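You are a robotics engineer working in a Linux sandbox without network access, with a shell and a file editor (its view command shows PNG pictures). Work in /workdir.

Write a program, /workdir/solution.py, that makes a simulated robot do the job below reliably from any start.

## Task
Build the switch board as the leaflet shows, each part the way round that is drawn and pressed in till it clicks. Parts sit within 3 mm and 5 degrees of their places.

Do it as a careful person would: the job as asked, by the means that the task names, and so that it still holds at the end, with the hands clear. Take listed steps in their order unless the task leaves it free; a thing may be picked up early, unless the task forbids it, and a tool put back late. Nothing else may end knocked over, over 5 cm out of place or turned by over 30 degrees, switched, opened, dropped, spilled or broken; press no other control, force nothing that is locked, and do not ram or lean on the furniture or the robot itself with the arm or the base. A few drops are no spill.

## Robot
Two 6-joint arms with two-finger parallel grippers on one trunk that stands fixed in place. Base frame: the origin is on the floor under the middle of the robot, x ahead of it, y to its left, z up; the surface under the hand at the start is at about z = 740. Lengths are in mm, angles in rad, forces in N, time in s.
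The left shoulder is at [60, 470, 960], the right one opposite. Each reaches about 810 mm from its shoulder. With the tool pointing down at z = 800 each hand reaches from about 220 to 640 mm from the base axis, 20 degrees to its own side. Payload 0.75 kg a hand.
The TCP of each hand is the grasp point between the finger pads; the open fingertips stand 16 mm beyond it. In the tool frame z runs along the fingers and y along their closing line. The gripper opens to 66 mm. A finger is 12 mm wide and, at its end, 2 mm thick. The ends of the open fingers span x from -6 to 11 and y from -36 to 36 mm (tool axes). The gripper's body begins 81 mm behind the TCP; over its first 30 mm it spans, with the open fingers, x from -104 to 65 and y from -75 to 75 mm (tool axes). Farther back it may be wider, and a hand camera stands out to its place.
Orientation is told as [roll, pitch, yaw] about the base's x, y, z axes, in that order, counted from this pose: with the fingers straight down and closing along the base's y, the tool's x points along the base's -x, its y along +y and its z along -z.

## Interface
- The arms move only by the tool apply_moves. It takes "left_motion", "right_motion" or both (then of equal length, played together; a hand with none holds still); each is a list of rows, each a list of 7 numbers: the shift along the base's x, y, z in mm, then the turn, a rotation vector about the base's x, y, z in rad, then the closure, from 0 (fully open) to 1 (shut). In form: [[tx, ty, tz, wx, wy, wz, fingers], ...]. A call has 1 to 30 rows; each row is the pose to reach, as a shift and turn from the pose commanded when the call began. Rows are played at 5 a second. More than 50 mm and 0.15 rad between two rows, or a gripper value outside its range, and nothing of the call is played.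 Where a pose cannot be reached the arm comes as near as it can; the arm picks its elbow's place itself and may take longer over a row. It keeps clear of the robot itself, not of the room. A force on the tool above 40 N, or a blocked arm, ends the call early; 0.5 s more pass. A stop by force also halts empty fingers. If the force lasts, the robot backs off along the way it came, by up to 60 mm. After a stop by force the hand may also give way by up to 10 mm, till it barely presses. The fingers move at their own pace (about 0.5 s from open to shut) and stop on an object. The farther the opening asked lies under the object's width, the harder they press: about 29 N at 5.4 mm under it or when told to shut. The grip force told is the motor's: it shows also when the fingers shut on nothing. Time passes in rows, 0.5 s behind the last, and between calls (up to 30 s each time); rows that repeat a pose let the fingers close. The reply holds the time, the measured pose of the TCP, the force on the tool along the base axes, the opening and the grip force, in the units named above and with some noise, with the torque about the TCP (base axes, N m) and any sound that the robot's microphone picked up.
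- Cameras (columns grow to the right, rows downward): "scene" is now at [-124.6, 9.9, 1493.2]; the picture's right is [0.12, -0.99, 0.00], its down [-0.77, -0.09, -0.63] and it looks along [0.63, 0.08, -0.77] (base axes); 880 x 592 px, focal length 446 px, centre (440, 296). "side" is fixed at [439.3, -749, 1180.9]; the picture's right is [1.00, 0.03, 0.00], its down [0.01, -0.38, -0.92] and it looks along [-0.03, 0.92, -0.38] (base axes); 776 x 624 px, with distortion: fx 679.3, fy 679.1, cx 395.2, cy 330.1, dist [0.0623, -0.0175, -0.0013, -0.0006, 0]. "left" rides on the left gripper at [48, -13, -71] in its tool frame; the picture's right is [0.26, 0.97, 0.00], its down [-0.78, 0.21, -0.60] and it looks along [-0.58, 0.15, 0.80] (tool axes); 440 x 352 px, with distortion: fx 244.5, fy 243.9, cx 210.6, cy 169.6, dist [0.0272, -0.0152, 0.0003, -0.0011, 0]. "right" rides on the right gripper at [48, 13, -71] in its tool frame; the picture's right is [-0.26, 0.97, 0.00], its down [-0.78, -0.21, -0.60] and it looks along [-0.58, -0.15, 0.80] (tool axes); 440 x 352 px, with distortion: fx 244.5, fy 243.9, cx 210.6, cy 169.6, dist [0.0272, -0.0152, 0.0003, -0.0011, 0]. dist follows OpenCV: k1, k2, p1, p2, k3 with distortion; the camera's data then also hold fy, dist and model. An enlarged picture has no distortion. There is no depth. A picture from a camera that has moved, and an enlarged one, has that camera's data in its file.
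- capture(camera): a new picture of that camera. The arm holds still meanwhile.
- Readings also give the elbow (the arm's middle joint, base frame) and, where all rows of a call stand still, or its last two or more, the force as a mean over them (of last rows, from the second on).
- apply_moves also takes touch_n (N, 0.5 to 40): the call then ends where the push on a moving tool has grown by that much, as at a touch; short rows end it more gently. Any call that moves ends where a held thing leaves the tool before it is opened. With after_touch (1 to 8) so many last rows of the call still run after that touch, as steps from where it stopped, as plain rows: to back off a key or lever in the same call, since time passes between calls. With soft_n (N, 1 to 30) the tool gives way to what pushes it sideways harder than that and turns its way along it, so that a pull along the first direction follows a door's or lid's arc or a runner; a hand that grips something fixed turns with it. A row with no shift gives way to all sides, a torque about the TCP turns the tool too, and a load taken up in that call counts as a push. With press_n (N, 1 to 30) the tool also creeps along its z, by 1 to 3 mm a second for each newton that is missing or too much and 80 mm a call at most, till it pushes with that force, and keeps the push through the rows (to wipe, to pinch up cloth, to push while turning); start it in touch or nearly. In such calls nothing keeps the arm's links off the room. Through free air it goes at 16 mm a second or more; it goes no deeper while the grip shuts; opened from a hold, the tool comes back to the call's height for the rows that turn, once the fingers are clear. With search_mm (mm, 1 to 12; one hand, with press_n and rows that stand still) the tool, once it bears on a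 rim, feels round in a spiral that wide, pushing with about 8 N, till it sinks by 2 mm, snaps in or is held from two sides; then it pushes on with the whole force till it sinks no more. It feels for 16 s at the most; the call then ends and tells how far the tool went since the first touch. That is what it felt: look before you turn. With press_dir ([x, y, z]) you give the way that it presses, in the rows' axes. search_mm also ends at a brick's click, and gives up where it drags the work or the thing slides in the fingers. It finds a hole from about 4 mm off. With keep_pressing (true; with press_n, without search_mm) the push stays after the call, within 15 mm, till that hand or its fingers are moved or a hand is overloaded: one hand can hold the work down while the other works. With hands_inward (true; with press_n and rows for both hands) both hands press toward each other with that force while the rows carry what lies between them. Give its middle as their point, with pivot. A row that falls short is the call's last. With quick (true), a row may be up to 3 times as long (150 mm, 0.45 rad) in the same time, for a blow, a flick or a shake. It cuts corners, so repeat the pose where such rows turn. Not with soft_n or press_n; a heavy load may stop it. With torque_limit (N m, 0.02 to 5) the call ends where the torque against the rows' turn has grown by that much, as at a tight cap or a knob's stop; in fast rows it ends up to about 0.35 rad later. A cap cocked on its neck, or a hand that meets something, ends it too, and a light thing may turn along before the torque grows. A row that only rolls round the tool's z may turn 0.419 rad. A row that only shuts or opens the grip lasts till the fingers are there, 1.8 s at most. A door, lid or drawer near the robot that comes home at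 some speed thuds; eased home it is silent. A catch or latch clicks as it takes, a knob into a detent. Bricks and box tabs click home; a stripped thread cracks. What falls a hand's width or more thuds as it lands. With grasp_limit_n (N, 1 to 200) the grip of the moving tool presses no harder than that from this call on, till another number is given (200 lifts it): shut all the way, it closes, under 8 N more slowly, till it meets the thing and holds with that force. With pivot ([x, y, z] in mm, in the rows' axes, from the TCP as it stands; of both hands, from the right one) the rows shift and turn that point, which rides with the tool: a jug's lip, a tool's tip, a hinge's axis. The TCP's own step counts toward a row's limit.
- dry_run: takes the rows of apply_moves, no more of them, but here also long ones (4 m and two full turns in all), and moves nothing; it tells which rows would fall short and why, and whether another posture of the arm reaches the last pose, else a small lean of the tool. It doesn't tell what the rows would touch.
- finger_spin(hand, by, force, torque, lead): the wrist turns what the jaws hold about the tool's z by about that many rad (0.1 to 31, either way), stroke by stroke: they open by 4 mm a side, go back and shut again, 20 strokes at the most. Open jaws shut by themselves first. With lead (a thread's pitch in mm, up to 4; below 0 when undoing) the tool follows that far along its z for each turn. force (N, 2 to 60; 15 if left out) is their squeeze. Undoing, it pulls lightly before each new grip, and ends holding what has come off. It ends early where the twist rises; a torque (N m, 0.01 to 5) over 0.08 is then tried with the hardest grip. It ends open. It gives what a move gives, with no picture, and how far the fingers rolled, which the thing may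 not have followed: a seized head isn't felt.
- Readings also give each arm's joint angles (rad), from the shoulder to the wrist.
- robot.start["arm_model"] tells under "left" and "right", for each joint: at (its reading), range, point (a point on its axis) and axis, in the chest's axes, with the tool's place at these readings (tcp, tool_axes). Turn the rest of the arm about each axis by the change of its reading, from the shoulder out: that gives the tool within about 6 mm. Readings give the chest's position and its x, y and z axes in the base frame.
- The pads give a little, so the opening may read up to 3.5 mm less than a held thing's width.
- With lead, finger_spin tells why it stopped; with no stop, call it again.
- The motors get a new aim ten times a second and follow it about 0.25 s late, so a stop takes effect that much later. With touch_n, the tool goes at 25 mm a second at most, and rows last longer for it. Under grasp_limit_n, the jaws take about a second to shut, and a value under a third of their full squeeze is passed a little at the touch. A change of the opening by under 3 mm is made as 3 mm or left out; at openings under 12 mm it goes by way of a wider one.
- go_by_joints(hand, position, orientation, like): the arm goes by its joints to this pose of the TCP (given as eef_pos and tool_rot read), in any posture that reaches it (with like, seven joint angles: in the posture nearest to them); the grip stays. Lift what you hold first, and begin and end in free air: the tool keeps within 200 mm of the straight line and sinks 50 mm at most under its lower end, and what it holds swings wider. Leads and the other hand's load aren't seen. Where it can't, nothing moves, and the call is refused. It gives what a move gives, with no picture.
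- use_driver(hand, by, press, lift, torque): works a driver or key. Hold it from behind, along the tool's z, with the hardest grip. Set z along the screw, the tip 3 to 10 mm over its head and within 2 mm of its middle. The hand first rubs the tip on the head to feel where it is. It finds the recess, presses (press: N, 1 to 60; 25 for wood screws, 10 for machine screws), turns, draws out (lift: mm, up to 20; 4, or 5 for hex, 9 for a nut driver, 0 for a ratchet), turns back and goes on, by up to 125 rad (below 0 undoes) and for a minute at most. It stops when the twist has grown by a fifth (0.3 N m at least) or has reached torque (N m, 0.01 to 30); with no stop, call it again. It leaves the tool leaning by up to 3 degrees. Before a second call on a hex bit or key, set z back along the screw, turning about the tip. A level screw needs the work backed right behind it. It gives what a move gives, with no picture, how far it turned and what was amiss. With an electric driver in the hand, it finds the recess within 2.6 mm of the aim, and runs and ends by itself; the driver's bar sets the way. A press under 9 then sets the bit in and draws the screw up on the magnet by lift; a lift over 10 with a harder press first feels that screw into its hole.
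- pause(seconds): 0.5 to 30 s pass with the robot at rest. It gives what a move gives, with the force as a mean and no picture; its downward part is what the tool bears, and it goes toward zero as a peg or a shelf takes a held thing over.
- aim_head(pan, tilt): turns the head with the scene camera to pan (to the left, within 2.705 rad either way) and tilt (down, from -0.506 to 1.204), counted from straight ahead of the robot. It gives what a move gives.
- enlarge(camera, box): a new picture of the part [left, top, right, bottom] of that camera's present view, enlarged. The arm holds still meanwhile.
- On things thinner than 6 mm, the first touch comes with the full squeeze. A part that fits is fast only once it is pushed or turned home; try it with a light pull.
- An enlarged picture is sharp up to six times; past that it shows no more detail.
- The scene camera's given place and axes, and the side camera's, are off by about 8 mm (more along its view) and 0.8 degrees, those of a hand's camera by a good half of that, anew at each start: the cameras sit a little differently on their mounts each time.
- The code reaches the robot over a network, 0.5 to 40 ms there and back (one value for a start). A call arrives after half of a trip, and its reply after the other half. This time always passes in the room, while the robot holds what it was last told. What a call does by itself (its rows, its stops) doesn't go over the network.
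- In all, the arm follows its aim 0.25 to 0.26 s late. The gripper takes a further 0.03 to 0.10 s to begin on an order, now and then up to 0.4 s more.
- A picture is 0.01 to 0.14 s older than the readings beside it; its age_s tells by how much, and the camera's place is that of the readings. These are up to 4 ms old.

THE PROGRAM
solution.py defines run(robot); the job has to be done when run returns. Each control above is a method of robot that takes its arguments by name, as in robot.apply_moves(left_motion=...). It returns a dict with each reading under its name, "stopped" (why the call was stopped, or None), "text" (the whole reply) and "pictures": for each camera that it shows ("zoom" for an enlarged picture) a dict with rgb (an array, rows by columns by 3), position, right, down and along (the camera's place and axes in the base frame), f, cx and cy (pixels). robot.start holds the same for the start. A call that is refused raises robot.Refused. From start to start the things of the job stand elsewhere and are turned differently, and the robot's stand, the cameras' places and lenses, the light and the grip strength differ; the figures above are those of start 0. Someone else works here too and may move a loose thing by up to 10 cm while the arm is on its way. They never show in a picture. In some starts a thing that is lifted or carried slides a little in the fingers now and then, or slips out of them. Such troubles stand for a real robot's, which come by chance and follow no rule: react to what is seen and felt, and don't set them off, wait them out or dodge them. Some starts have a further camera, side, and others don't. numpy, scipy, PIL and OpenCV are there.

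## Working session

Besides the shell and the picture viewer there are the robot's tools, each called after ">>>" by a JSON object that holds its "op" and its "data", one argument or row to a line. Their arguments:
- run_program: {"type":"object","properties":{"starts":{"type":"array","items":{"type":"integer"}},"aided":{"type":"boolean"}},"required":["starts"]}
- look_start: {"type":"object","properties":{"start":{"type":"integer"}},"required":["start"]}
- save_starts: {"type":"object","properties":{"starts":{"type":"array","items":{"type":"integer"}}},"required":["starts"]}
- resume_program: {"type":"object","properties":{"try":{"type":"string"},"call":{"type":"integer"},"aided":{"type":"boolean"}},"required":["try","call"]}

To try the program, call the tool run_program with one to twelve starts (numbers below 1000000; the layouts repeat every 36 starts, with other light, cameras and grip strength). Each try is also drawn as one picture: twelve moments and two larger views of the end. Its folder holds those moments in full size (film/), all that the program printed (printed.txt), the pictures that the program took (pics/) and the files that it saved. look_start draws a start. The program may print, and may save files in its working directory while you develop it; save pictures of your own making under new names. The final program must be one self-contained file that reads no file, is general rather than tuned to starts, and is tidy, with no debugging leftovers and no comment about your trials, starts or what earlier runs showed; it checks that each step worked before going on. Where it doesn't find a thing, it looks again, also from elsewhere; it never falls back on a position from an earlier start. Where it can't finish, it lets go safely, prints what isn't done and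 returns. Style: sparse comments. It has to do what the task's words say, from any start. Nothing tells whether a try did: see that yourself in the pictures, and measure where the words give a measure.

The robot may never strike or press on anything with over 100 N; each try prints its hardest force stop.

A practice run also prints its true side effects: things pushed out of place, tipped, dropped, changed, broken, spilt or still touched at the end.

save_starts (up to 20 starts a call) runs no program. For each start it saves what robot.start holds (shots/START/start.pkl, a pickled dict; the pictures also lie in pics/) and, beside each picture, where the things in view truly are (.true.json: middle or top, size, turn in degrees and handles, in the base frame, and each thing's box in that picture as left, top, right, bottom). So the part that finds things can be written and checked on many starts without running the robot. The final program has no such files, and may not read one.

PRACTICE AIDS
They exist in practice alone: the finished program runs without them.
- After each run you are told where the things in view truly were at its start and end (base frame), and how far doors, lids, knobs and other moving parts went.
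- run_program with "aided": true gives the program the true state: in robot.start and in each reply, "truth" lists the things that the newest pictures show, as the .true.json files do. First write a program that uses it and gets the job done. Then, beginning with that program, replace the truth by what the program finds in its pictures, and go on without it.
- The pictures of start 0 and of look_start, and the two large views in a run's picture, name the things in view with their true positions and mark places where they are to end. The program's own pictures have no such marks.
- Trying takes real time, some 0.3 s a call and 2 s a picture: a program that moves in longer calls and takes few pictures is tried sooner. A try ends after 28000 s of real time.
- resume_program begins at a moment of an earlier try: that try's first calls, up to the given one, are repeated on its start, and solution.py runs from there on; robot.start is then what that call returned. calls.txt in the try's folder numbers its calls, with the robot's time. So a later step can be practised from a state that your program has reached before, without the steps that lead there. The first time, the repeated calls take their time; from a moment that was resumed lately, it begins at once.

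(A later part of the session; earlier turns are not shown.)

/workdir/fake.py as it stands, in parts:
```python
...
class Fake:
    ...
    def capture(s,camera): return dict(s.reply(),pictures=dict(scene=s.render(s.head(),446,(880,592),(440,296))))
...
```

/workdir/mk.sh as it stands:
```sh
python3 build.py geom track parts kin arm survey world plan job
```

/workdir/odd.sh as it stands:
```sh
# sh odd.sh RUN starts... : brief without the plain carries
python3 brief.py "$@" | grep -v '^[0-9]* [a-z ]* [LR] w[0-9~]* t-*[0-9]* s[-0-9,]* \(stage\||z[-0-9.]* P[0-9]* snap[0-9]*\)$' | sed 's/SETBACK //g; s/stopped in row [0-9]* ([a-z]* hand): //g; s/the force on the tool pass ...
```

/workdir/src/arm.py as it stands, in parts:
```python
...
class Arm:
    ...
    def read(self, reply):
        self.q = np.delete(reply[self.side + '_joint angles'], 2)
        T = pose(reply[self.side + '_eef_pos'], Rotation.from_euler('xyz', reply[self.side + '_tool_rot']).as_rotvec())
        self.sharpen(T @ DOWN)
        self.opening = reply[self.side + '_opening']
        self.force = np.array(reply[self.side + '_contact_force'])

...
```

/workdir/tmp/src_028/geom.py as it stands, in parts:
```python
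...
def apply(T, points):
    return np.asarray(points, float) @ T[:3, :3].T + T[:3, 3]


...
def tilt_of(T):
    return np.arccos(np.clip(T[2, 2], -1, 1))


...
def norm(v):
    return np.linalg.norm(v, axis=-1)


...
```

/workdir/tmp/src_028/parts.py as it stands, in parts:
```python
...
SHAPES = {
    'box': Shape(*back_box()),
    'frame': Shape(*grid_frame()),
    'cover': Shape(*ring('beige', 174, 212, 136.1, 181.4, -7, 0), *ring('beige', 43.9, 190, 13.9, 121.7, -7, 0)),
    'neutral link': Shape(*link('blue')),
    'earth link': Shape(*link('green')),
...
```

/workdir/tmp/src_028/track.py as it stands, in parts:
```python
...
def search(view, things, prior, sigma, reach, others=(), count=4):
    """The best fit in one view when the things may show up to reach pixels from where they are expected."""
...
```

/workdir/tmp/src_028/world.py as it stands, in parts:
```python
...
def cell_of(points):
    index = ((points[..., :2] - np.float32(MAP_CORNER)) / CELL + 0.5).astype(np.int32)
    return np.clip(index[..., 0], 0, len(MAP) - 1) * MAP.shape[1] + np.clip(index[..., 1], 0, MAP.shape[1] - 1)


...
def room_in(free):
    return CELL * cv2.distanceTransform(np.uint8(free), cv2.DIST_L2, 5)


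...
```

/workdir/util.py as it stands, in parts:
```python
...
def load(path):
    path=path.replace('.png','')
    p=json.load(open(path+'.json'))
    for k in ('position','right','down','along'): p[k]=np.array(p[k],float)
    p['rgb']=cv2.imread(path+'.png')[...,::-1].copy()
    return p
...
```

>>> {"op": "run_program", "data": {
  "starts": [122,132,138,118,121,103,69,71]
}}

```text
start 122: the program ran to its end; ended at 2999 s after 1779 calls; force stops 6, the hardest at 40 N; side effects: sb socket2 on the floor; picture: runs/028_start122/film.png
truly, at the start (base frame, mm): neutral link middle [427.0, -24.0, 751.0], turned -77.0 degrees; earth link middle [441.0, 370.0, 751.0], turned 146.0 degrees; grid frame middle [629.0, 366.0, 758.0], turned 100.0 degrees; three-pin outlet middle [452.0, 133.0, 754.0], turned 43.0 degrees; three-pin outlet middle [439.0, -109.0, 754.0], turned -79.0 degrees; fan regulator middle [466.0, 260.0, 759.0], turned -19.0 degrees; light switch middle [488.0, 430.0, 756.0], turned 163.0 degrees; light switch middle [378.0, 140.0, 756.0], turned 8.0 degrees; light switch middle [402.0, 213.0, 756.0], turned 158.0 degrees; light switch middle [384.0, 4.0, 756.0], turned -176.0 degrees; light switch middle [397.0, -263.0, 756.0], turned -164.0 degrees; light switch middle [472.0, -171.0, 756.0], turned 60.0 degrees; fuse base middle [462.0, 47.0, 754.0], turned -156.0 degrees; neon indicator middle [430.0, 530.0, 754.0], turned -80.0 degrees; bell push middle [408.0, -162.0, 756.0], turned -89.0 degrees; aerial outlet middle [496.0, -54.0, 757.0], turned 90.0 degrees
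truly, at the end (base frame, mm): neutral link middle [578.0, 400.0, 769.0], turned -59.0 degrees; earth link middle [624.0, 323.0, 769.0], turned 121.0 degrees; grid frame middle [605.0, 94.0, 762.0], turned -90.0 degrees; three-pin outlet middle [473.0, 477.0, 754.0], turned 22.0 degrees; three-pin outlet middle [578.0, -539.0, 14.0], turned -5.0 degrees; fan regulator middle [466.0, 260.0, 759.0], turned -19.0 degrees; light switch middle [421.0, 429.0, 756.0], turned 162.0 degrees; light switch middle [378.0, 140.0, 756.0], turned 8.0 degrees; light switch middle [402.0, 213.0, 756.0], turned 158.0 degrees; light switch middle [384.0, 4.0, 756.0], turned -176.0 degrees; light switch middle [397.0, -263.0, 756.0], turned -164.0 degrees; light switch middle [472.0, -171.0, 756.0], turned 60.0 degrees; fuse base middle [462.0, 47.0, 754.0], turned -156.0 degrees; neon indicator middle [430.0, 530.0, 754.0], turned -80.0 degrees; bell push middle [408.0, -162.0, 756.0], turned -89.0 degrees; aerial outlet middle [496.0, -54.0, 757.0], turned 90.0 degrees
                                                                                                                                                                                                                                                                                                                                                                                                                                                                                                                                                                                                                                                                                                                                                                                                                                                                                                                                                                                                                                                                                                                                                                                                                                                                                                                                                                               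                                                                                                                                                                                                                                                                                                                                                                                                                                                                                                                                                                                                                                                                                                                                                                                                                 
MB 402 cpu 1085 t 2998.7
not done: ['frame', 'outlet', 'regulator', 'switch', 'switch', 'switch', 'switch', 'switch', 'switch', 'fuse base', 'neon', 'aerial outlet', 'bell push', 'fuse carrier', 'knob', 'cover'] 1
Not done, still to be fitted: frame, outlet, regulator, switch, switch, switch, switch, switch, switch, fuse base, neon, aerial outlet, bell push, fuse carrier, knob, cover

start 132: the program ran to its end; ended at 1860 s after 1266 calls; force stops 0; side effects: none; picture: runs/028_start132/film.png
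truly, at the start (base frame, mm): neutral link middle [489.0, -143.0, 751.0], turned 11.0 degrees; earth link middle [383.0, 596.0, 751.0], turned -65.0 degrees; grid frame middle [626.0, 430.0, 758.0], turned -91.0 degrees; three-pin outlet middle [417.0, 294.0, 754.0], turned 107.0 degrees; three-pin outlet middle [384.0, -49.0, 754.0], turned -165.0 degrees; fan regulator middle [440.0, 451.0, 759.0], turned -112.0 degrees; light switch middle [489.0, 575.0, 756.0], turned 160.0 degrees; light switch middle [468.0, 369.0, 756.0], turned 131.0 degrees; light switch middle [406.0, 71.0, 756.0], turned -13.0 degrees; light switch middle [384.0, 165.0, 756.0], turned -41.0 degrees; light switch middle [394.0, -191.0, 756.0], turned -119.0 degrees; light switch middle [466.0, -26.0, 756.0], turned 19.0 degrees; fuse base middle [469.0, 100.0, 754.0], turned -152.0 degrees; neon indicator middle [619.0, 566.0, 754.0], turned 106.0 degrees; bell push middle [460.0, -221.0, 756.0], turned -90.0 degrees; aerial outlet middle [360.0, 394.0, 757.0], turned -175.0 degrees
truly, at the end (base frame, mm): neutral link middle [604.0, 186.0, 761.0], turned -90.0 degrees; earth link middle [604.0, 96.0, 761.0], turned 90.0 degrees; grid frame middle [604.0, 141.0, 797.0], turned -89.0 degrees; three-pin outlet middle [649.0, 141.0, 793.0], turned -89.0 degrees; three-pin outlet middle [649.0, 208.0, 793.0], turned -89.0 degrees; fan regulator middle [559.0, 140.0, 798.0], turned -89.0 degrees; light switch middle [649.0, 175.0, 795.0], turned -89.0 degrees; light switch middle [559.0, 196.0, 795.0], turned -90.0 degrees; light switch middle [559.0, 219.0, 795.0], turned -90.0 degrees; light switch middle [650.0, 107.0, 795.0], turned -89.0 degrees; light switch middle [560.0,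 61.0, 795.0], turned -90.0 degrees; light switch middle [560.0, 106.0, 795.0], turned 91.0 degrees; fuse base middle [650.0, 85.0, 793.0], turned -90.0 degrees; neon indicator middle [650.0, 62.0, 793.0], turned 90.0 degrees; bell push middle [559.0, 174.0, 795.0], turned 91.0 degrees; aerial outlet middle [560.0, 84.0, 795.0], turned -89.0 degrees
                                                                                                                                                                                                                                                                                                                                                                                                                                                                                                                                                                                                                                                                                                                                                                                                                                                                                                                                                                                                                                                                                                                                                                                                                                                                                                                                                                                                                                                                                                                                                                                                                                                                                                                                                                                                                                                                                                                                                                                                                                                                                                                                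                                                                                                                                                                                                                                                                                                                                                                                                 
MB 376 cpu 141 t 1860.2
not done: [] 0
All parts have clicked in.

start 138: the program ran to its end; ended at 1818 s after 1196 calls; force stops 0; side effects: none; picture: runs/028_start138/film.png
truly, at the start (base frame, mm): neutral link middle [453.0, 88.0, 751.0], turned -109.0 degrees; earth link middle [652.0, 262.0, 751.0], turned -94.0 degrees; grid frame middle [686.0, 423.0, 758.0], turned 14.0 degrees; three-pin outlet middle [430.0, 249.0, 754.0], turned -62.0 degrees; three-pin outlet middle [408.0, -111.0, 754.0], turned 142.0 degrees; fan regulator middle [488.0, 450.0, 759.0], turned 151.0 degrees; light switch middle [492.0, 268.0, 756.0], turned 178.0 degrees; light switch middle [491.0, -51.0, 756.0], turned 43.0 degrees; light switch middle [387.0, 376.0, 756.0], turned -9.0 degrees; light switch middle [571.0, -50.0, 756.0], turned -1.0 degrees; light switch middle [489.0, -304.0, 756.0], turned 31.0 degrees; light switch middle [416.0, -298.0, 756.0], turned 85.0 degrees; fuse base middle [478.0, 0.0, 754.0], turned -87.0 degrees; neon indicator middle [483.0, 534.0, 754.0], turned 98.0 degrees; bell push middle [489.0, -140.0, 756.0], turned 92.0 degrees; aerial outlet middle [383.0, 2.0, 757.0], turned -150.0 degrees
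truly, at the end (base frame, mm): neutral link middle [605.0, 136.0, 761.0], turned -90.0 degrees; earth link middle [605.0, 46.0, 761.0], turned -90.0 degrees; grid frame middle [605.0, 91.0, 797.0], turned -90.0 degrees; three-pin outlet middle [650.0, 91.0, 793.0], turned -90.0 degrees; three-pin outlet middle [650.0, 158.0, 793.0], turned -90.0 degrees; fan regulator middle [560.0, 91.0, 798.0], turned -90.0 degrees; light switch middle [650.0, 57.0, 795.0], turned -90.0 degrees; light switch middle [560.0, 147.0, 795.0], turned 90.0 degrees; light switch middle [650.0, 125.0, 795.0], turned -90.0 degrees; light switch middle [560.0, 12.0, 795.0], turned -90.0 degrees; light switch middle [559.0, 169.0, 795.0], turned 90.0 degrees; light switch middle [560.0, 57.0, 795.0], turned -90.0 degrees; fuse base middle [650.0, 35.0, 793.0], turned -90.0 degrees; neon indicator middle [650.0, 12.0, 793.0], turned 90.0 degrees; bell push middle [560.0, 124.0, 795.0], turned 90.0 degrees; aerial outlet middle [560.0, 34.0, 795.0], turned -90.0 degrees
                                                                                                                                                                                                                                                                                                                                                                                                                                                                                                                                                                                                                                                                                                                                                                                                                                                                                                                                                                                                                                                                                                                                                                                                                                                                                                                                                                                         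                                                                                                                                                                                                                                                                                                                                                                                                                                                                                                                                                                                                                                                                                                                                                                                                                                                                                                                                                                                                                                                                                                                                        
MB 360 cpu 137 t 1817.7
not done: [] 0
All parts have clicked in.

start 118: the program ran to its end; ended at 2116 s after 1443 calls; force stops 1, the hardest at 40 N; side effects: none; picture: runs/028_start118/film.png
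truly, at the start (base frame, mm): neutral link middle [399.0, -162.0, 751.0], turned 83.0 degrees; earth link middle [444.0, -94.0, 751.0], turned 79.0 degrees; grid frame middle [577.0, 430.0, 756.0], turned -178.0 degrees; three-pin outlet middle [680.0, 190.0, 754.0], turned -95.0 degrees; three-pin outlet middle [479.0, -182.0, 754.0], turned -107.0 degrees; fan regulator middle [408.0, 350.0, 759.0], turned -140.0 degrees; light switch middle [585.0, 210.0, 756.0], turned -24.0 degrees; light switch middle [425.0, 176.0, 756.0], turned 90.0 degrees; light switch middle [463.0, -3.0, 756.0], turned -24.0 degrees; light switch middle [486.0, 208.0, 756.0], turned 55.0 degrees; light switch middle [501.0, -265.0, 756.0], turned -162.0 degrees; light switch middle [414.0, -349.0, 756.0], turned 150.0 degrees; fuse base middle [386.0, -17.0, 754.0], turned -18.0 degrees; neon indicator middle [415.0, 232.0, 754.0], turned 8.0 degrees; bell push middle [399.0, -265.0, 756.0], turned -120.0 degrees; aerial outlet middle [387.0, -82.0, 757.0], turned 81.0 degrees
truly, at the end (base frame, mm): neutral link middle [605.0, 85.0, 761.0], turned -90.0 degrees; earth link middle [605.0, -5.0, 761.0], turned 90.0 degrees; grid frame middle [605.0, 40.0, 797.0], turned -90.0 degrees; three-pin outlet middle [650.0, 40.0, 793.0], turned -90.0 degrees; three-pin outlet middle [650.0, 107.0, 793.0], turned -90.0 degrees; fan regulator middle [560.0, 40.0, 798.0], turned 90.0 degrees; light switch middle [560.0, -39.0, 795.0], turned -89.0 degrees; light switch middle [650.0, 74.0, 795.0], turned 90.0 degrees; light switch middle [560.0, 118.0, 795.0], turned -90.0 degrees; light switch middle [560.0, 96.0, 795.0], turned -90.0 degrees; light switch middle [650.0, 6.0, 795.0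], turned -91.0 degrees; light switch middle [560.0, 6.0, 795.0], turned -90.0 degrees; fuse base middle [650.0, -17.0, 793.0], turned -90.0 degrees; neon indicator middle [650.0, -39.0, 793.0], turned -90.0 degrees; bell push middle [560.0, 73.0, 795.0], turned 90.0 degrees; aerial outlet middle [560.0, -17.0, 795.0], turned 90.0 degrees
                                                                                                                                                                                                                                                                                                                                                                                                                                                                                                                                                                                                                                                                                                                                                                                                                                                                                                                                                                                                                                                                                                                                                                                                                                                                                                                                                                                                                                                                                                                                                                                                                                                                                                                                                                                                                                                                                                                                                                                                                                                                                                                                           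                                                                                                                                                                                                                                                                                                                                                                                      
MB 369 cpu 144 t 2116.1
not done: [] 0
All parts have clicked in.

start 121: the program ran to its end; ended at 1835 s after 1205 calls; force stops 0; side effects: none; picture: runs/028_start121/film.png
truly, at the start (base frame, mm): neutral link middle [384.0, -323.0, 751.0], turned -89.0 degrees; earth link middle [459.0, 159.0, 751.0], turned 31.0 degrees; grid frame middle [630.0, 325.0, 758.0], turned -90.0 degrees; three-pin outlet middle [387.0, 85.0, 754.0], turned -122.0 degrees; three-pin outlet middle [405.0, -158.0, 754.0], turned -147.0 degrees; fan regulator middle [451.0, -23.0, 759.0], turned 104.0 degrees; light switch middle [583.0, 492.0, 756.0], turned -131.0 degrees; light switch middle [599.0, 174.0, 756.0], turned 117.0 degrees; light switch middle [508.0, 386.0, 756.0], turned -95.0 degrees; light switch middle [497.0, -168.0, 756.0], turned 47.0 degrees; light switch middle [466.0, -93.0, 756.0], turned -75.0 degrees; light switch middle [401.0, -240.0, 756.0], turned -157.0 degrees; fuse base middle [367.0, -24.0, 754.0], turned -118.0 degrees; neon indicator middle [478.0, 248.0, 754.0], turned -32.0 degrees; bell push middle [475.0, -244.0, 756.0], turned -171.0 degrees; aerial outlet middle [390.0, 255.0, 757.0], turned 51.0 degrees
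truly, at the end (base frame, mm): neutral link middle [606.0, 85.0, 761.0], turned -90.0 degrees; earth link middle [606.0, -5.0, 761.0], turned 89.0 degrees; grid frame middle [606.0, 40.0, 797.0], turned -90.0 degrees; three-pin outlet middle [651.0, 40.0, 793.0], turned -90.0 degrees; three-pin outlet middle [650.0, 108.0, 793.0], turned -90.0 degrees; fan regulator middle [561.0, 40.0, 798.0], turned 90.0 degrees; light switch middle [650.0, 74.0, 795.0], turned -90.0 degrees; light switch middle [560.0, 119.0, 795.0], turned 90.0 degrees; light switch middle [560.0, 96.0, 795.0], turned 90.0 degrees; light switch middle [561.0, 6.0, 795.0], turned 90.0 degrees; light switch middle [561.0, -39.0, 795.0], turned -90.0 degrees; light switch middle [651.0, 7.0, 795.0], turned -90.0 degrees; fuse base middle [651.0, -16.0, 793.0], turned -89.0 degrees; neon indicator middle [651.0, -38.0, 793.0], turned 90.0 degrees; bell push middle [560.0, 74.0, 795.0], turned -89.0 degrees; aerial outlet middle [561.0, -16.0, 795.0], turned -90.0 degrees
                                                                                                                                                                                                                                                                                                                                                                                                                                                                                                                                                                                                                                                                                                                                                                                                                                                                                                                                                                                                                                                                                                                                                                                                                                                                                                                                                                                             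                                                                                                                                                                                                                                                                                                                                                                                                                                                                                                                                                                                                                                                                                                                                                                                                                                                                                                                                                                                                                                                                                                                                    
MB 367 cpu 146 t 1835.1
not done: [] 0
All parts have clicked in.

start 103: the program ran to its end; ended at 1815 s after 1249 calls; force stops 0; side effects: none; picture: runs/028_start103/film.png
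truly, at the start (base frame, mm): neutral link middle [392.0, -315.0, 751.0], turned 179.0 degrees; earth link middle [437.0, 195.0, 751.0], turned 124.0 degrees; grid frame middle [632.0, 385.0, 758.0], turned -88.0 degrees; three-pin outlet middle [381.0, 366.0, 754.0], turned -94.0 degrees; three-pin outlet middle [437.0, 14.0, 754.0], turned -117.0 degrees; fan regulator middle [451.0, 365.0, 759.0], turned 91.0 degrees; light switch middle [506.0, 526.0, 756.0], turned -25.0 degrees; light switch middle [405.0, 140.0, 756.0], turned -89.0 degrees; light switch middle [511.0, 255.0, 756.0], turned 160.0 degrees; light switch middle [394.0, -138.0, 756.0], turned 4.0 degrees; light switch middle [472.0, -268.0, 756.0], turned 6.0 degrees; light switch middle [390.0, -274.0, 756.0], turned -90.0 degrees; fuse base middle [455.0, -144.0, 754.0], turned -64.0 degrees; neon indicator middle [449.0, 555.0, 754.0], turned 8.0 degrees; bell push middle [450.0, -204.0, 756.0], turned 147.0 degrees; aerial outlet middle [447.0, -75.0, 757.0], turned 137.0 degrees
truly, at the end (base frame, mm): neutral link middle [605.0, 136.0, 761.0], turned 90.0 degrees; earth link middle [605.0, 46.0, 761.0], turned 90.0 degrees; grid frame middle [605.0, 91.0, 797.0], turned -89.0 degrees; three-pin outlet middle [649.0, 159.0, 793.0], turned -89.0 degrees; three-pin outlet middle [650.0, 91.0, 793.0], turned -89.0 degrees; fan regulator middle [560.0, 90.0, 798.0], turned -89.0 degrees; light switch middle [650.0, 57.0, 795.0], turned -89.0 degrees; light switch middle [559.0, 146.0, 795.0], turned 91.0 degrees; light switch middle [650.0, 125.0, 795.0], turned 91.0 degrees; light switch middle [559.0, 169.0, 795.0], turned 91.0 degrees; light switch middle [560.0, 57.0, 795.0],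 turned 91.0 degrees; light switch middle [561.0, 11.0, 795.0], turned 91.0 degrees; fuse base middle [651.0, 35.0, 793.0], turned 91.0 degrees; neon indicator middle [651.0, 12.0, 793.0], turned -89.0 degrees; bell push middle [560.0, 124.0, 795.0], turned 91.0 degrees; aerial outlet middle [561.0, 34.0, 795.0], turned 91.0 degrees
                                                                                                                                                                                                                                                                                                                                                                                                                                                                                                                                                                                                                                                                                                                                                                                                                                                                                                                                                                                                                                                                                                                                                                                                                                                                                                                                                                                                                                                                                                                                                                                                                                                                                                                                                                                                                                                                                                                                                                                                                                                                                                                                                 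                                                                                                                                                                                                                                                                                                                                                                                
MB 348 cpu 140 t 1815.0
not done: [] 0
All parts have clicked in.

start 69: the program ran to its end; ended at 1612 s after 1067 calls; force stops 0; side effects: none; picture: runs/028_start69/film.png
truly, at the start (base frame, mm): neutral link middle [410.0, -138.0, 751.0], turned 13.0 degrees; earth link middle [625.0, 189.0, 751.0], turned -19.0 degrees; grid frame middle [579.0, 330.0, 758.0], turned -87.0 degrees; three-pin outlet middle [421.0, 213.0, 754.0], turned -148.0 degrees; three-pin outlet middle [322.0, 95.0, 754.0], turned 48.0 degrees; fan regulator middle [381.0, 393.0, 759.0], turned -88.0 degrees; light switch middle [388.0, 464.0, 756.0], turned -100.0 degrees; light switch middle [410.0, 75.0, 756.0], turned 57.0 degrees; light switch middle [416.0, 298.0, 756.0], turned 23.0 degrees; light switch middle [426.0, 0.0, 756.0], turned 44.0 degrees; light switch middle [363.0, -339.0, 756.0], turned 118.0 degrees; light switch middle [386.0, -272.0, 756.0], turned 71.0 degrees; fuse base middle [325.0, 181.0, 754.0], turned 7.0 degrees; neon indicator middle [305.0, 324.0, 754.0], turned 4.0 degrees; bell push middle [345.0, -131.0, 756.0], turned -145.0 degrees; aerial outlet middle [345.0, 18.0, 757.0], turned -176.0 degrees
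truly, at the end (base frame, mm): neutral link middle [554.0, 85.0, 761.0], turned 90.0 degrees; earth link middle [554.0, -5.0, 761.0], turned -90.0 degrees; grid frame middle [554.0, 40.0, 797.0], turned -90.0 degrees; three-pin outlet middle [599.0, 40.0, 793.0], turned -90.0 degrees; three-pin outlet middle [599.0, 107.0, 793.0], turned -90.0 degrees; fan regulator middle [509.0, 40.0, 798.0], turned 90.0 degrees; light switch middle [509.0, 6.0, 795.0], turned 90.0 degrees; light switch middle [509.0, 118.0, 795.0], turned 90.0 degrees; light switch middle [599.0, 73.0, 795.0], turned -90.0 degrees; light switch middle [509.0, 96.0, 795.0], turned 90.0 degrees; light switch middle [509.0, -39.0, 795.0], turned 90.0 degrees; light switch middle [599.0, 6.0, 795.0], turned -90.0 degrees; fuse base middle [599.0, -17.0, 793.0], turned -89.0 degrees; neon indicator middle [599.0, -39.0, 793.0], turned -90.0 degrees; bell push middle [509.0, 73.0, 795.0], turned -90.0 degrees; aerial outlet middle [509.0, -17.0, 795.0], turned -90.0 degrees
                                                                                                                                                                                                                                                                                                                                                                                                                                                                                                                                                                                                                                                                                                                                                                                                                                                                                                                                                                                                                                                                                                                                                                                                                                                                                                                                                                                             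                                                                                                                                                                                                                                                                                                                                                                                                                                                                                                                                                                                                                                                                                                                                                                                                                                                                                                                                                                                                                                                                                                                                    
MB 383 cpu 120 t 1611.5
not done: [] 0
All parts have clicked in.

start 71: the program ran to its end; ended at 1565 s after 1017 calls; force stops 0; side effects: none; picture: runs/028_start71/film.png
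truly, at the start (base frame, mm): neutral link middle [395.0, -42.0, 751.0], turned 60.0 degrees; earth link middle [362.0, 255.0, 751.0], turned -165.0 degrees; grid frame middle [582.0, 292.0, 758.0], turned -92.0 degrees; three-pin outlet middle [454.0, 199.0, 754.0], turned -90.0 degrees; three-pin outlet middle [373.0, -276.0, 754.0], turned -119.0 degrees; fan regulator middle [438.0, 399.0, 759.0], turned -152.0 degrees; light switch middle [373.0, 480.0, 756.0], turned -90.0 degrees; light switch middle [433.0, -126.0, 756.0], turned 145.0 degrees; light switch middle [337.0, 327.0, 756.0], turned -9.0 degrees; light switch middle [560.0, 133.0, 756.0], turned 27.0 degrees; light switch middle [372.0, -215.0, 756.0], turned -92.0 degrees; light switch middle [421.0, -375.0, 756.0], turned -27.0 degrees; fuse base middle [349.0, 62.0, 754.0], turned 101.0 degrees; neon indicator middle [420.0, 24.0, 754.0], turned -66.0 degrees; bell push middle [360.0, -126.0, 756.0], turned 43.0 degrees; aerial outlet middle [419.0, 94.0, 757.0], turned 147.0 degrees
truly, at the end (base frame, mm): neutral link middle [555.0, 35.0, 761.0], turned 90.0 degrees; earth link middle [555.0, -55.0, 761.0], turned 90.0 degrees; grid frame middle [555.0, -10.0, 797.0], turned -90.0 degrees; three-pin outlet middle [599.0, 58.0, 793.0], turned -90.0 degrees; three-pin outlet middle [600.0, -10.0, 793.0], turned -89.0 degrees; fan regulator middle [510.0, -11.0, 798.0], turned 90.0 degrees; light switch middle [509.0, 68.0, 795.0], turned 90.0 degrees; light switch middle [510.0, -89.0, 795.0], turned 90.0 degrees; light switch middle [599.0, 24.0, 795.0], turned -89.0 degrees; light switch middle [509.0, 46.0, 795.0], turned 91.0 degrees; light switch middle [600.0, -44.0, 795.0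], turned 90.0 degrees; light switch middle [510.0, -44.0, 795.0], turned 91.0 degrees; fuse base middle [600.0, -66.0, 793.0], turned 90.0 degrees; neon indicator middle [600.0, -89.0, 793.0], turned -90.0 degrees; bell push middle [509.0, 23.0, 795.0], turned 90.0 degrees; aerial outlet middle [510.0, -67.0, 795.0], turned 90.0 degrees
                                                                                                                                                                                                                                                                                                                                                                                                                                                                                                                                                                                                                                                                                                                                                                                                                                                                                                                                                                                                                                                                                                                                                                                                                                                                                                                                                                                                                                                                                                                                                                                                                                                                                                                                                                                                                                                                                                                                                                                                                                                                                                                                            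                                                                                                                                                                                                                                                                                                                                                                                     
MB 384 cpu 115 t 1565.0
not done: [] 0
All parts have clicked in.
```

```bash
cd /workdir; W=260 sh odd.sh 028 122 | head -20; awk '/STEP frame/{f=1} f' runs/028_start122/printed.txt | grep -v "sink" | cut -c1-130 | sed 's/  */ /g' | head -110
```

```text
== 122
186 earth link L w50~ t40 s232,15 (held 0.45 [-0.6,0.1,0.1,1.0,2.9,0.3]) |z2.8 P40 snap21
405 outlet L w44 t48 s54,21 !the held thing left the tool; the com thud !survey: missing ['outlet'] box [600. 82.]
487 outlet L w44 t-48 s124,33 |z9.7 P44 snap18 !around left 380 420 missing ['outlet'] !around left 300 200 missing ['outlet'] !around left 460 180 missing ['outlet'] !around left 580 220 missing ['outlet'] !around left 560 420 missing ['outlet'] !around right
1043 outlet L w44 t48 s21,62 !lies [642.6 79.2 779.2 0.5 -0.2 -0.7] !FORCE (held 0.83 [-3.1,-0.1,-0.5,3.6,-35.0,-2.3]) !MEND frame P40 !the frame has come out
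1123 frame L w11 t-48 s33,21 !lies [604. 82.2 804. -0. -5.7 -0.5] !FORCE (held 0.86 [-3.9,0.1,4.0,-0.7,-1.1,-0.9]) !survey: missing ['frame'] box [600. 82.] !around left 380 420 missing ['frame'] !around left 300 200 missing ['frame'] !around left 460 180 miss
2329 frame L w18 t15 s159,29 !lies [585.4 392.3 804.2 0. 0.1 27.8] !the held thing left the tool; the com !survey: missing ['frame'] box [600. 82.] !around left 380 420 missing ['frame'] !around left 300 200 missing ['frame'] !around left 460 180 missing ['fra
2772 frame L w14 t-15 s210,76 !lies [581.9 391.9 804.3 0. 0.1 28.7] !the fingers missed the frame
2806 frame L w14 t15 s202,69 !lies [582.2 392. 804. 0. 0.1 28.7] !the fingers missed the frame
2826 frame L w18 t-15 s162,29 !lies [582.1 391.9 804.1 0. 0.1 28.7] !the held thing left the tool; the com
2898 frame L w14 t-48 s255,154 !lies [598.4 352.5 804.1 -0. 0.1 30.3] pop |z1.7 P40 !the frame is not where it was
2957 frame L w18 t-30 s50,54 !lies [598.5 78.5 765.5 -0. 0. -0.4] |z-0.4 !not done: ['frame','outlet','regulator','switch','switch','switch','s
STEP frame [0. 0.]
CARRY frame left cost 2.24 w 11 tilt -15 tip 0 [0. 0. 4.] spare 34,69 stage [594. 394.] t 252.5
locate left 0.81 625 12 [-0.5 0.2 -0.3] [-0. 0.1 -0. ]
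 fit frame 0.81 [-0.2 0.1 -0.1 -0. 0. 0. ]
 at grip [-0.4 -0.2 -1. -0.3 -0.3 -0. ]
 opening 10.9 of 11.4
locate left 0.61 31 11 [-1.1 -1.4 -0.3] [ 0.1 0.1 -0. ]
locate left 0.68 29 49 [ -1.5 -10. -1.8] [ 1.3 0.6 -0.4]
 held 0.82 [ 0. 0. 0.5 -0. 0.1 -0. ] open 10.9
 set down [-1. -0.4 -1.1 -0.2 0.3 -0.1]
 let go 10.0
CARRY frame left cost 1.12 w 18 tilt -30 tip 0 [-74. 0. -1.] spare 76,56 FINAL t 295.4
locate left 0.02 79 11 [-1.4 0.3 0.5] [ 0. 0.1 -0. ]
locate left 0.04 54 46 [-13.3 7. 4.1] [0.2 0.7 0. ]
 fit frame 0.79 [-1.7 -0.2 1. -2.7 -1.2 0. ]
 at grip [ 0.2 -0.3 0.4 -0. -0.8 -0. ]
 opening 17.0 of 18.1
locate left 0.61 363 11 [ 0.1 -0.1 -0.2] [ 0.1 0.2 -0. ]
 held 0.76 [ 0.1 0. 0. 0. -0.2 0.4] open 17.0
 board 0.46 121 [ 0.3 -0.4 -0.4 0. 0. 0.2]
 push 2.5 [ 0.6 -0.3 2.4]
 held 0.78 [ 0.1 0. -0. 0.1 -0.2 0.4] open 17.0
 there (0, 0) [ 0.4 0.2 2. 0.6 0.4 -0.4] low 1.5 True
 let go 10.0
 press left tilt 40 spare 55
locate left 0.56 205 11 [-0.8 0.4 0.1] [-0.3 -0.3 0.1]
 fit frame 0.85 [ 0.6 -0.1 -0.9 -0. -0.1 -0.1]
 push 4 [-1.4 0.8 1.5 -0.1 0.5 -0.2] [-13.7 6.3 8.4]
 push 8 [-1.3 0.8 1.3 -0.1 0.4 -0.2] [-8.7 5.1 11.6]
 push 12 [-1.4 0.8 1.2 0. 0.4 -0.3] [-7.5 3.8 16.4]
 push 15 [-1.5 0.8 1.1 0.1 0.6 -0.3] [-11.1 5.9 17.6]
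 push 18 [-1.6 1. 1.1 0.1 0.8 -0.3] [-10.2 5.3 19.3]
 push 21 [-1.6 1.1 1. 0.2 0.8 -0.4] [ 0.3 1.6 22.9]
 heard: snap
 push 24 [-1.8 1.3 -0.1 0.2 1. -0.2] [-5.1 2.5 24.1]
STEP outlet [45. 0.]
CARRY outlet right cost 1.67 w 44 tilt 0 tip 0 [ 0. 0. 21.] spare 74,78 stage [402. -90.] t 365.4
locate right 0.77 999 11 [-0.1 0. 0. ] [ 0. -0. 0.]
 fit outlet 0.95 [ 0.2 0. -0.1 0.1 -0.5 0.1]
 way round [1.75, 0.57, 0.68, 0.57]
 at grip [ 0.1 -0.1 0.1 0.2 -0.2 -0. ]
 opening 42.9 of 44.3
locate right 0.83 582 10 [ 0.1 -0. -0. ] [-0. -0. -0.1]
 held 0.88 [ 0. -0. 0.3 0.1 0.2 0. ] open 42.9
 set down [-0.7 -0.1 -0.9 -0.5 0.7 0.3]
 let go 10.0
CARRY outlet left cost 0.67 w 44 tilt 48 tip 0 [ 0. 0. 25.] spare 54,21 FINAL t 405.2
locate left 0.61 982 11 [0.3 1. 0.1] [-0.2 -0.1 -0. ]
 fit outlet 0.89 [-0.3 -0.7 0.7 -0. -0.3 -0.3]
 way round [1.57, 0.66, 0.63, 0.66]
 at grip [-0.8 0.2 -0.5 -0.4 -0.2 0.2]
 opening 42.9 of 44.3
[] [ 1.2 0.8 1.2 -0.8 0.8 1.3] insert
SETBACK stopped in row 5 (left hand): the held thing left the tool; the commanded pose is now the measured one
 let go 10.0
 heard: thud
 on board []
 on board []
 found [('switch', np.float64(0.61), [419.0, 423.0, 756.0], 0)]
survey: missing ['outlet'] box [600. 82.]
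CARRY outlet left cost 1.94 w 44 tilt -15 tip 0 [ 0. 0. 22.] spare 71,233 stage [376. 472.] t 444.9
locate left 0.72 717 10 [0. 0.1 0.6] [-0.1 -0. 0.1]
 fit outlet 0.96 [ 0.1 -0.1 -0.5 -0. -0.1 0.1]
 way round [1.76, 0.7, 0.68, 0.68]
 at grip [-0.7 0.7 0.5 -0.5 -0.3 0.2]
 opening 43.2 of 44.4
locate left 0.77 236 11 [-0.8 0. 0.2] [-0.4 -0. -0.2]
 held 0.85 [-0.2 -0.1 -0.1 -0. 0.1 0. ] open 43.2
 set down [-0.2 0.2 -0.2 0.5 0.4 0. ]
 let go 10.0
CARRY outlet left cost 0.91 w 44 tilt -48 tip 0 [-13. 0. 25.] spare 124,33 FINAL t 487.6
locate left 0.73 264 11 [-0.5 0. -0. ] [ 0. -1.1 -0.2]
 fit outlet 0.91 [ 0.7 0.1 0. -0.1 -1.2 -0.1]
 way round [1.5, 0.59, 0.63, 0.59]
 at grip [ 0.6 -0.9 0.3 0.2 0.3 0.3]
 opening 42.9 of 44.3
locate left 0.75 764 11 [ 0.2 1. -0.4] [-0. 0. 0.1]
 held 0.73 [ 0. -0. 0. 0. -0.6 -0.2] open 42.9
 board 0.73 735 [ 0. -0.2 -0. -0. 0. -0. ]
 push 2.5 [0.3 0.2 6.7]
 push 4.5 [-0.5 0.7 2.8]
 push 0 [-0.5 0.8 2.2]
 held 0.87 [ 0. 0. 0.1 0. -0.5 -0.2] open 42.9
 there (0, 0) [-0.5 1. 9.7 -0.1 0.2 -0.1] low 7.4 False
 let go 10.0
 press left tilt 44 spare 36
locate left 0.71 853 11 [ 0.7 -0.5 -0.1] [0.1 0.2 0. ]
 fit outlet 0.97 [-0.3 0.2 -0.8 0. -0. -0.1]
 push 4 [-1. 0.7 1.7 0.4 0.1 0. ] [14.6 -9.7 -0.3]
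 push 8 [-0.8 0.8 1.3 0.2 0.3 0.1] [-12.4 6.3 12. ]
 push 12 [-0.8 1. 1.2 0.7 0.3 0.2] [-5.9 4. 14. ]
 push 15 [-1. 1.3 0.8 0.7 0.5 0.3] [-9. 5.1 17.2]
 heard: snap
 push 18 [-1.6 2.1 0.4 1.2 0.8 0.3] [-7.9 4.3 19.4]
STEP outlet [45. 67.5]
 on board []
 found []
around left 380 420 missing ['outlet']
 on board []
 found []
around left 300 200 missing ['outlet']
 on board []
 found []
around left 460 180 missing ['outlet']
 on board []
 found []
around left 580 220 missing ['outlet']
 on board []
 found []
around left 560 420 missing ['outlet']
```

```bash
cd /workdir && ls runs/028_start122 runs/028_start122/film; grep -n "left the tool" runs/028_start122/calls.txt | head -3 | cut -c1-300; awk '$0 ~ /4(1[5-9]|2[0-9]|3[0-5])\.[0-9]* s/' runs/028_start122/calls.txt | cut -c1-260 | head -20; sed -n 1,3p runs/028_start122/calls.txt | cut -c1-200
```

```text
runs/028_start122:
calls.txt
film
film.png
log.pkl
pics
printed.txt
solution.py

runs/028_start122/film:
00_0s.png
01_105s.png
02_280s.png
03_520s.png
04_865s.png
05_1234s.png
06_1603s.png
07_2085s.png
08_2330s.png
09_2504s.png
10_2827s.png
11_2999s.png
256 417.8 s apply_moves
257 418.8 s apply_moves
258 418.8 s enlarge
259 419.1 s enlarge
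260 421.1 s apply_moves
261 422.1 s apply_moves
262 423.0 s apply_moves
263 423.9 s apply_moves
264 424.9 s apply_moves
265 425.8 s apply_moves
266 426.8 s apply_moves
267 427.7 s apply_moves
268 429.3 s apply_moves
269 431.1 s apply_moves
270 433.0 s apply_moves
271 434.3 s apply_moves
821 1418.0 s apply_moves
822 1418.0 s enlarge
823 1424.9 s apply_moves
824 1425.6 s apply_moves
1 4.2 s apply_moves
2 8.3 s apply_moves
3 9.5 s aim_head
```

View /workdir/runs/028_start122/film.png

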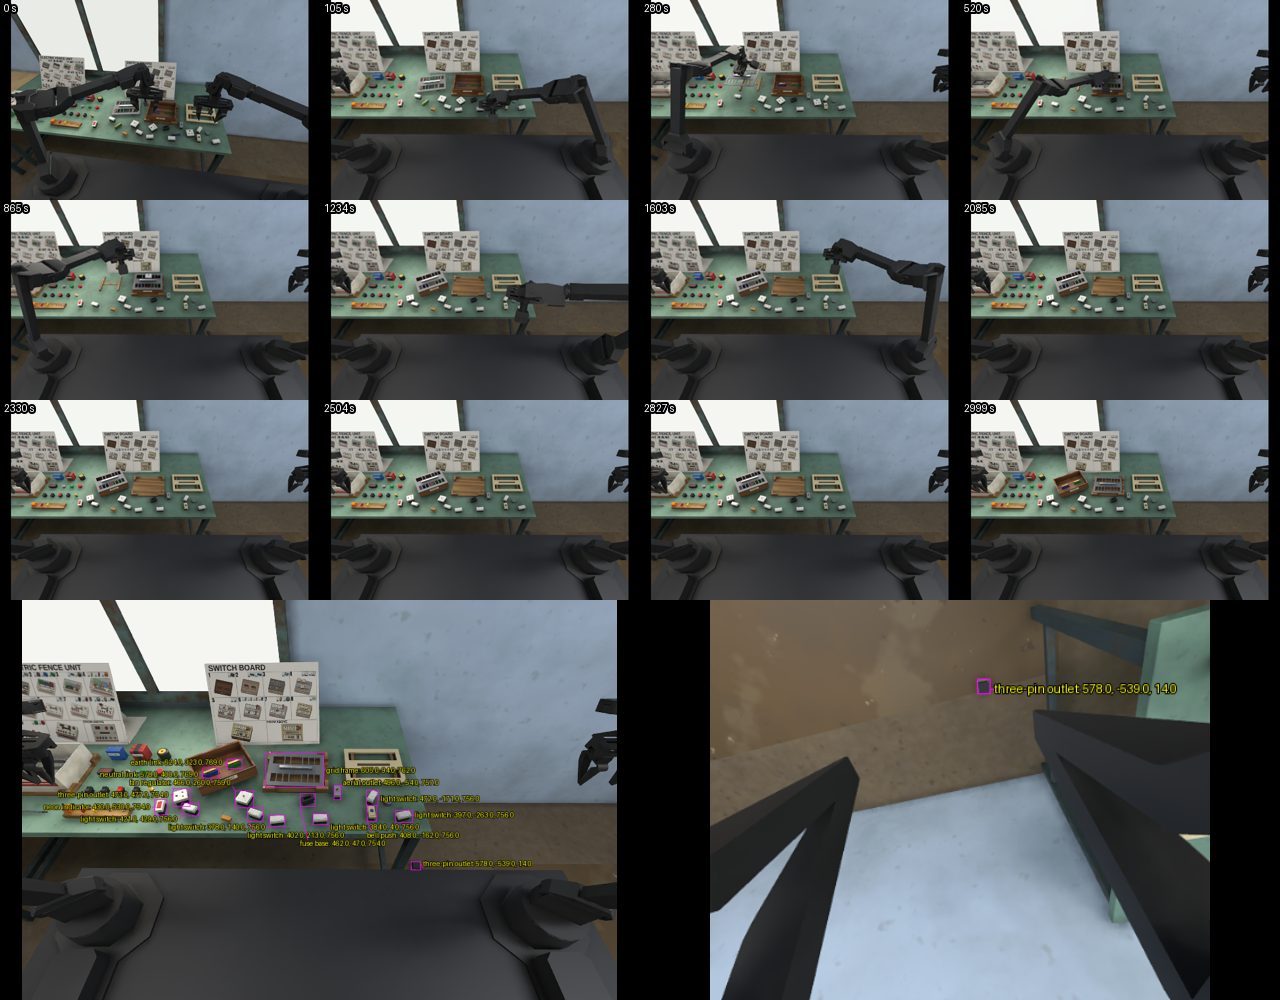

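```bash
cd /workdir && grep -n -B6 "t 1043" runs/028_start122/printed.txt | cut -c1-200; grep -h "on board \[(" runs/02[78]*/printed.txt | cut -c1-200; cat > solution.py <<'E'
def run(robot):
    s = robot.start
    print({k: s[k] for k in ('time_s', 'left_eef_pos', 'left_tool_rot', 'left_opening')})
    for i in range(4):
        r = robot.capture(camera='scene')
        print(r.get('time_s'), [t for t in r.get('truth', []) if 'three' in str(t)])
        robot.capture(camera='left')
        r = robot.pause(seconds=0.5)
        print(r['time_s'], r['left_opening'], [l for l in r['text'].splitlines() if 'heard' in l])
E
```

```text
308-  on board []
309-  found []
310-around left 300 200 missing ['outlet']
311-  on board [('outlet', np.float64(0.72), np.float32(0.61), [643.0, 79.0, 794.0])]
312-  found []
313-around left 460 180 missing []
314:CARRY outlet left cost 1.45 w 44 tilt 48 tip 0 [ 0.  0. 25.] spare 21,62 FINAL t 1043.7
  on board [('outlet', np.float64(0.72), np.float32(0.61), [643.0, 79.0, 794.0])]
```

>>> {"op": "resume_program", "data": {
  "try": "028_start122",
  "call": 270,
  "aided": true
}}

```text
start 122: the program ran to its end; ended at 437 s after 12 calls; force stops 0; side effects: sb socket2 on the floor; picture: runs/029_start122/film.png
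truly, at the start (base frame, mm): neutral link middle [427.0, -24.0, 751.0], turned -77.0 degrees; earth link middle [441.0, 370.0, 751.0], turned 146.0 degrees; grid frame middle [629.0, 366.0, 758.0], turned 100.0 degrees; three-pin outlet middle [452.0, 133.0, 754.0], turned 43.0 degrees; three-pin outlet middle [439.0, -109.0, 754.0], turned -79.0 degrees; fan regulator middle [466.0, 260.0, 759.0], turned -19.0 degrees; light switch middle [488.0, 430.0, 756.0], turned 163.0 degrees; light switch middle [378.0, 140.0, 756.0], turned 8.0 degrees; light switch middle [402.0, 213.0, 756.0], turned 158.0 degrees; light switch middle [384.0, 4.0, 756.0], turned -176.0 degrees; light switch middle [397.0, -263.0, 756.0], turned -164.0 degrees; light switch middle [472.0, -171.0, 756.0], turned 60.0 degrees; fuse base middle [462.0, 47.0, 754.0], turned -156.0 degrees; neon indicator middle [430.0, 530.0, 754.0], turned -80.0 degrees; bell push middle [408.0, -162.0, 756.0], turned -89.0 degrees; aerial outlet middle [496.0, -54.0, 757.0], turned 90.0 degrees
truly, at the end (base frame, mm): neutral link middle [605.0, 135.0, 761.0], turned -90.0 degrees; earth link middle [605.0, 45.0, 761.0], turned 90.0 degrees; grid frame middle [605.0, 90.0, 797.0], turned -90.0 degrees; three-pin outlet middle [452.0, 133.0, 754.0], turned 43.0 degrees; three-pin outlet middle [578.0, -539.0, 14.0], turned -5.0 degrees; fan regulator middle [466.0, 260.0, 759.0], turned -19.0 degrees; light switch middle [421.0, 429.0, 756.0], turned 162.0 degrees; light switch middle [378.0, 140.0, 756.0], turned 8.0 degrees; light switch middle [402.0, 213.0, 756.0], turned 158.0 degrees; light switch middle [384.0, 4.0, 756.0], turned -176.0 degrees; light switch middle [397.0, -263.0, 756.0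], turned -164.0 degrees; light switch middle [472.0, -171.0, 756.0], turned 60.0 degrees; fuse base middle [462.0, 47.0, 754.0], turned -156.0 degrees; neon indicator middle [430.0, 530.0, 754.0], turned -80.0 degrees; bell push middle [408.0, -162.0, 756.0], turned -89.0 degrees; aerial outlet middle [496.0, -54.0, 757.0], turned 90.0 degrees
{'time_s': 433.0, 'left_eef_pos': [407.9, -62.4, 872.0], 'left_tool_rot': [0.002, -0.789, -0.34], 'left_opening': 0.0}
None [{'name': 'three-pin outlet', 'centre': [452.0, 133.0, 754.0], 'size': [44.0, 44.0, 29.0], 'yaw': 43.0, 'tilt': 0, 'foot_top_z': [740.0, 769.0]}, {'name': 'three-pin outlet', 'centre': [268.0, -66.0, 395.0], 'size': [44.0, 44.0, 29.0], 'yaw': -56.0, 'tilt': 176, 'foot_top_z': [379.0, 412.0]}]
434.1 0.0 ['heard: thud']
None [{'name': 'three-pin outlet', 'centre': [452.0, 133.0, 754.0], 'size': [44.0, 44.0, 29.0], 'yaw': 43.0, 'tilt': 0, 'foot_top_z': [740.0, 769.0]}, {'name': 'three-pin outlet', 'centre': [573.0, -538.0, 22.0], 'size': [44.0, 44.0, 29.0], 'yaw': -14.0, 'tilt': 173, 'foot_top_z': [5.0, 40.0]}]
435.2 0.0 []
None [{'name': 'three-pin outlet', 'centre': [452.0, 133.0, 754.0], 'size': [44.0, 44.0, 29.0], 'yaw': 43.0, 'tilt': 0, 'foot_top_z': [740.0, 769.0]}, {'name': 'three-pin outlet', 'centre': [578.0, -539.0, 14.0], 'size': [44.0, 44.0, 29.0], 'yaw': -5.0, 'tilt': 180, 'foot_top_z': [0.0, 29.0]}]
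436.3 0.0 []
None [{'name': 'three-pin outlet', 'centre': [452.0, 133.0, 754.0], 'size': [44.0, 44.0, 29.0], 'yaw': 43.0, 'tilt': 0, 'foot_top_z': [740.0, 769.0]}, {'name': 'three-pin outlet', 'centre': [578.0, -539.0, 14.0], 'size': [44.0, 44.0, 29.0], 'yaw': -5.0, 'tilt': 180, 'foot_top_z': [0.0, 29.0]}]
437.4 0.0 []
```

```bash
cd /workdir && export OMP_NUM_THREADS=1 OPENBLAS_NUM_THREADS=1 && sh mk.sh; cat > an74.py <<'E'
from lv import *
import os,re
np.set_printoptions(precision=0,suppress=True)
for d in sorted(glob.glob('runs/02[0-8]_start*')):
    if not os.path.exists(d+'/log.pkl') or 'left the tool' not in open(d+'/printed.txt').read(): continue
    txt=open(d+'/printed.txt').read().splitlines(); L=pickle.load(open(d+'/log.pkl','rb'))
    W=[i for i,e in enumerate(L) if e.get('note')=='world']; n=0; kind=None
    try: w=pickle.load(open(f'tmp/w{int(d.split("start")[1])%36}.pkl','rb')); room=room_in(w.bench)+15
    except Exception: room=None
    for l in txt:
        if l.startswith('survey:'): n+=1
        if l.startswith('CARRY'): kind=re.match(r'CARRY (.*) (left|right)',l)[1]
        if 'left the tool' in l and n<len(W):
            i=W[n]; r=[e for e in L[:i] if e.get('note')=='refit' and e['kind']==kind][-1]; p=apply(r['T'],SHAPES[kind].middle)
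            old=[T for k,T,f in r['things'] if k==kind]; new=[T for k,T,f in L[i]['things'] if k==kind and not any(norm((T-o)[:3,3])<6 and norm((o-r['T'])[:3,3])>8 for o in old)]
            print(d[5:8],d.split('start')[1],kind,re.search(r'row (\d+)',l)[0],p,'edge',room is not None and round(float(room.take(cell_of(p)))),[(apply(T,SHAPES[kind].middle)-p,round(np.degrees(tilt_of(T)))) for T in new])
E
python3 an74.py | sed 's/array//g; s/  */ /g'
```

```text
020 10 switch row 13 [ 406. -365. 758.] edge 51 [(([213., 163., 13.]), 2)]
020 10 switch row 30 [ 395. -177. 756.] edge 82 [(([319., 96., -3.]), 6)]
020 10 switch row 2 [400. 52. 756.] edge 87 [(([-38., 72., -2.]), 84)]
020 10 fuse base row 3 [643. -38. 805.] edge 251 [(([ 27., 3., -44.]), 93)]
022 39 frame row 11 [594. 326. 761.] edge 293 [(([-12., -83., 1.]), 0)]
022 40 regulator row 6 [466. 421. 759.] edge 201 [(([ 4., -5., 0.]), 0)]
022 43 frame row 7 [563. 39. 761.] edge 335 [(([-31., -59., 3.]), 3)]
023 66 switch row 5 [498. 254. 757.] edge 183 [(([63., 22., -8.]), 118)]
023 67 neon row 5 [453. 561. 755.] edge False [(([ -54., -188., -4.]), 179)]
023 82 earth link row 7 [441. -95. 752.] edge 131 []
023 82 earth link row 8 [375. 125. 752.] edge 61 [(([ 99., -16., -1.]), 0)]
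023 85 frame row 6 [616. 316. 762.] edge 245 []
027 57 frame row 6 [574. 270. 762.] edge 311 [(([-3., 9., -0.]), 0)]
027 57 regulator row 6 [361. 147. 760.] edge 107 [(([-2., -6., 0.]), 0)]
027 61 regulator row 6 [373. 284. 760.] edge 147 [(([-2., -4., -0.]), 0)]
027 65 outlet row 6 [415. 144. 755.] edge 145 [(([-69., 76., 0.]), 175)]
028 122 outlet row 5 [402. -90. 755.] edge 85 []
028 122 frame row 4 [586. 393. 808.] edge 263 []
028 122 frame row 4 [583. 392. 808.] edge 259 [(([ 16., -40., 0.]), 0)]
```

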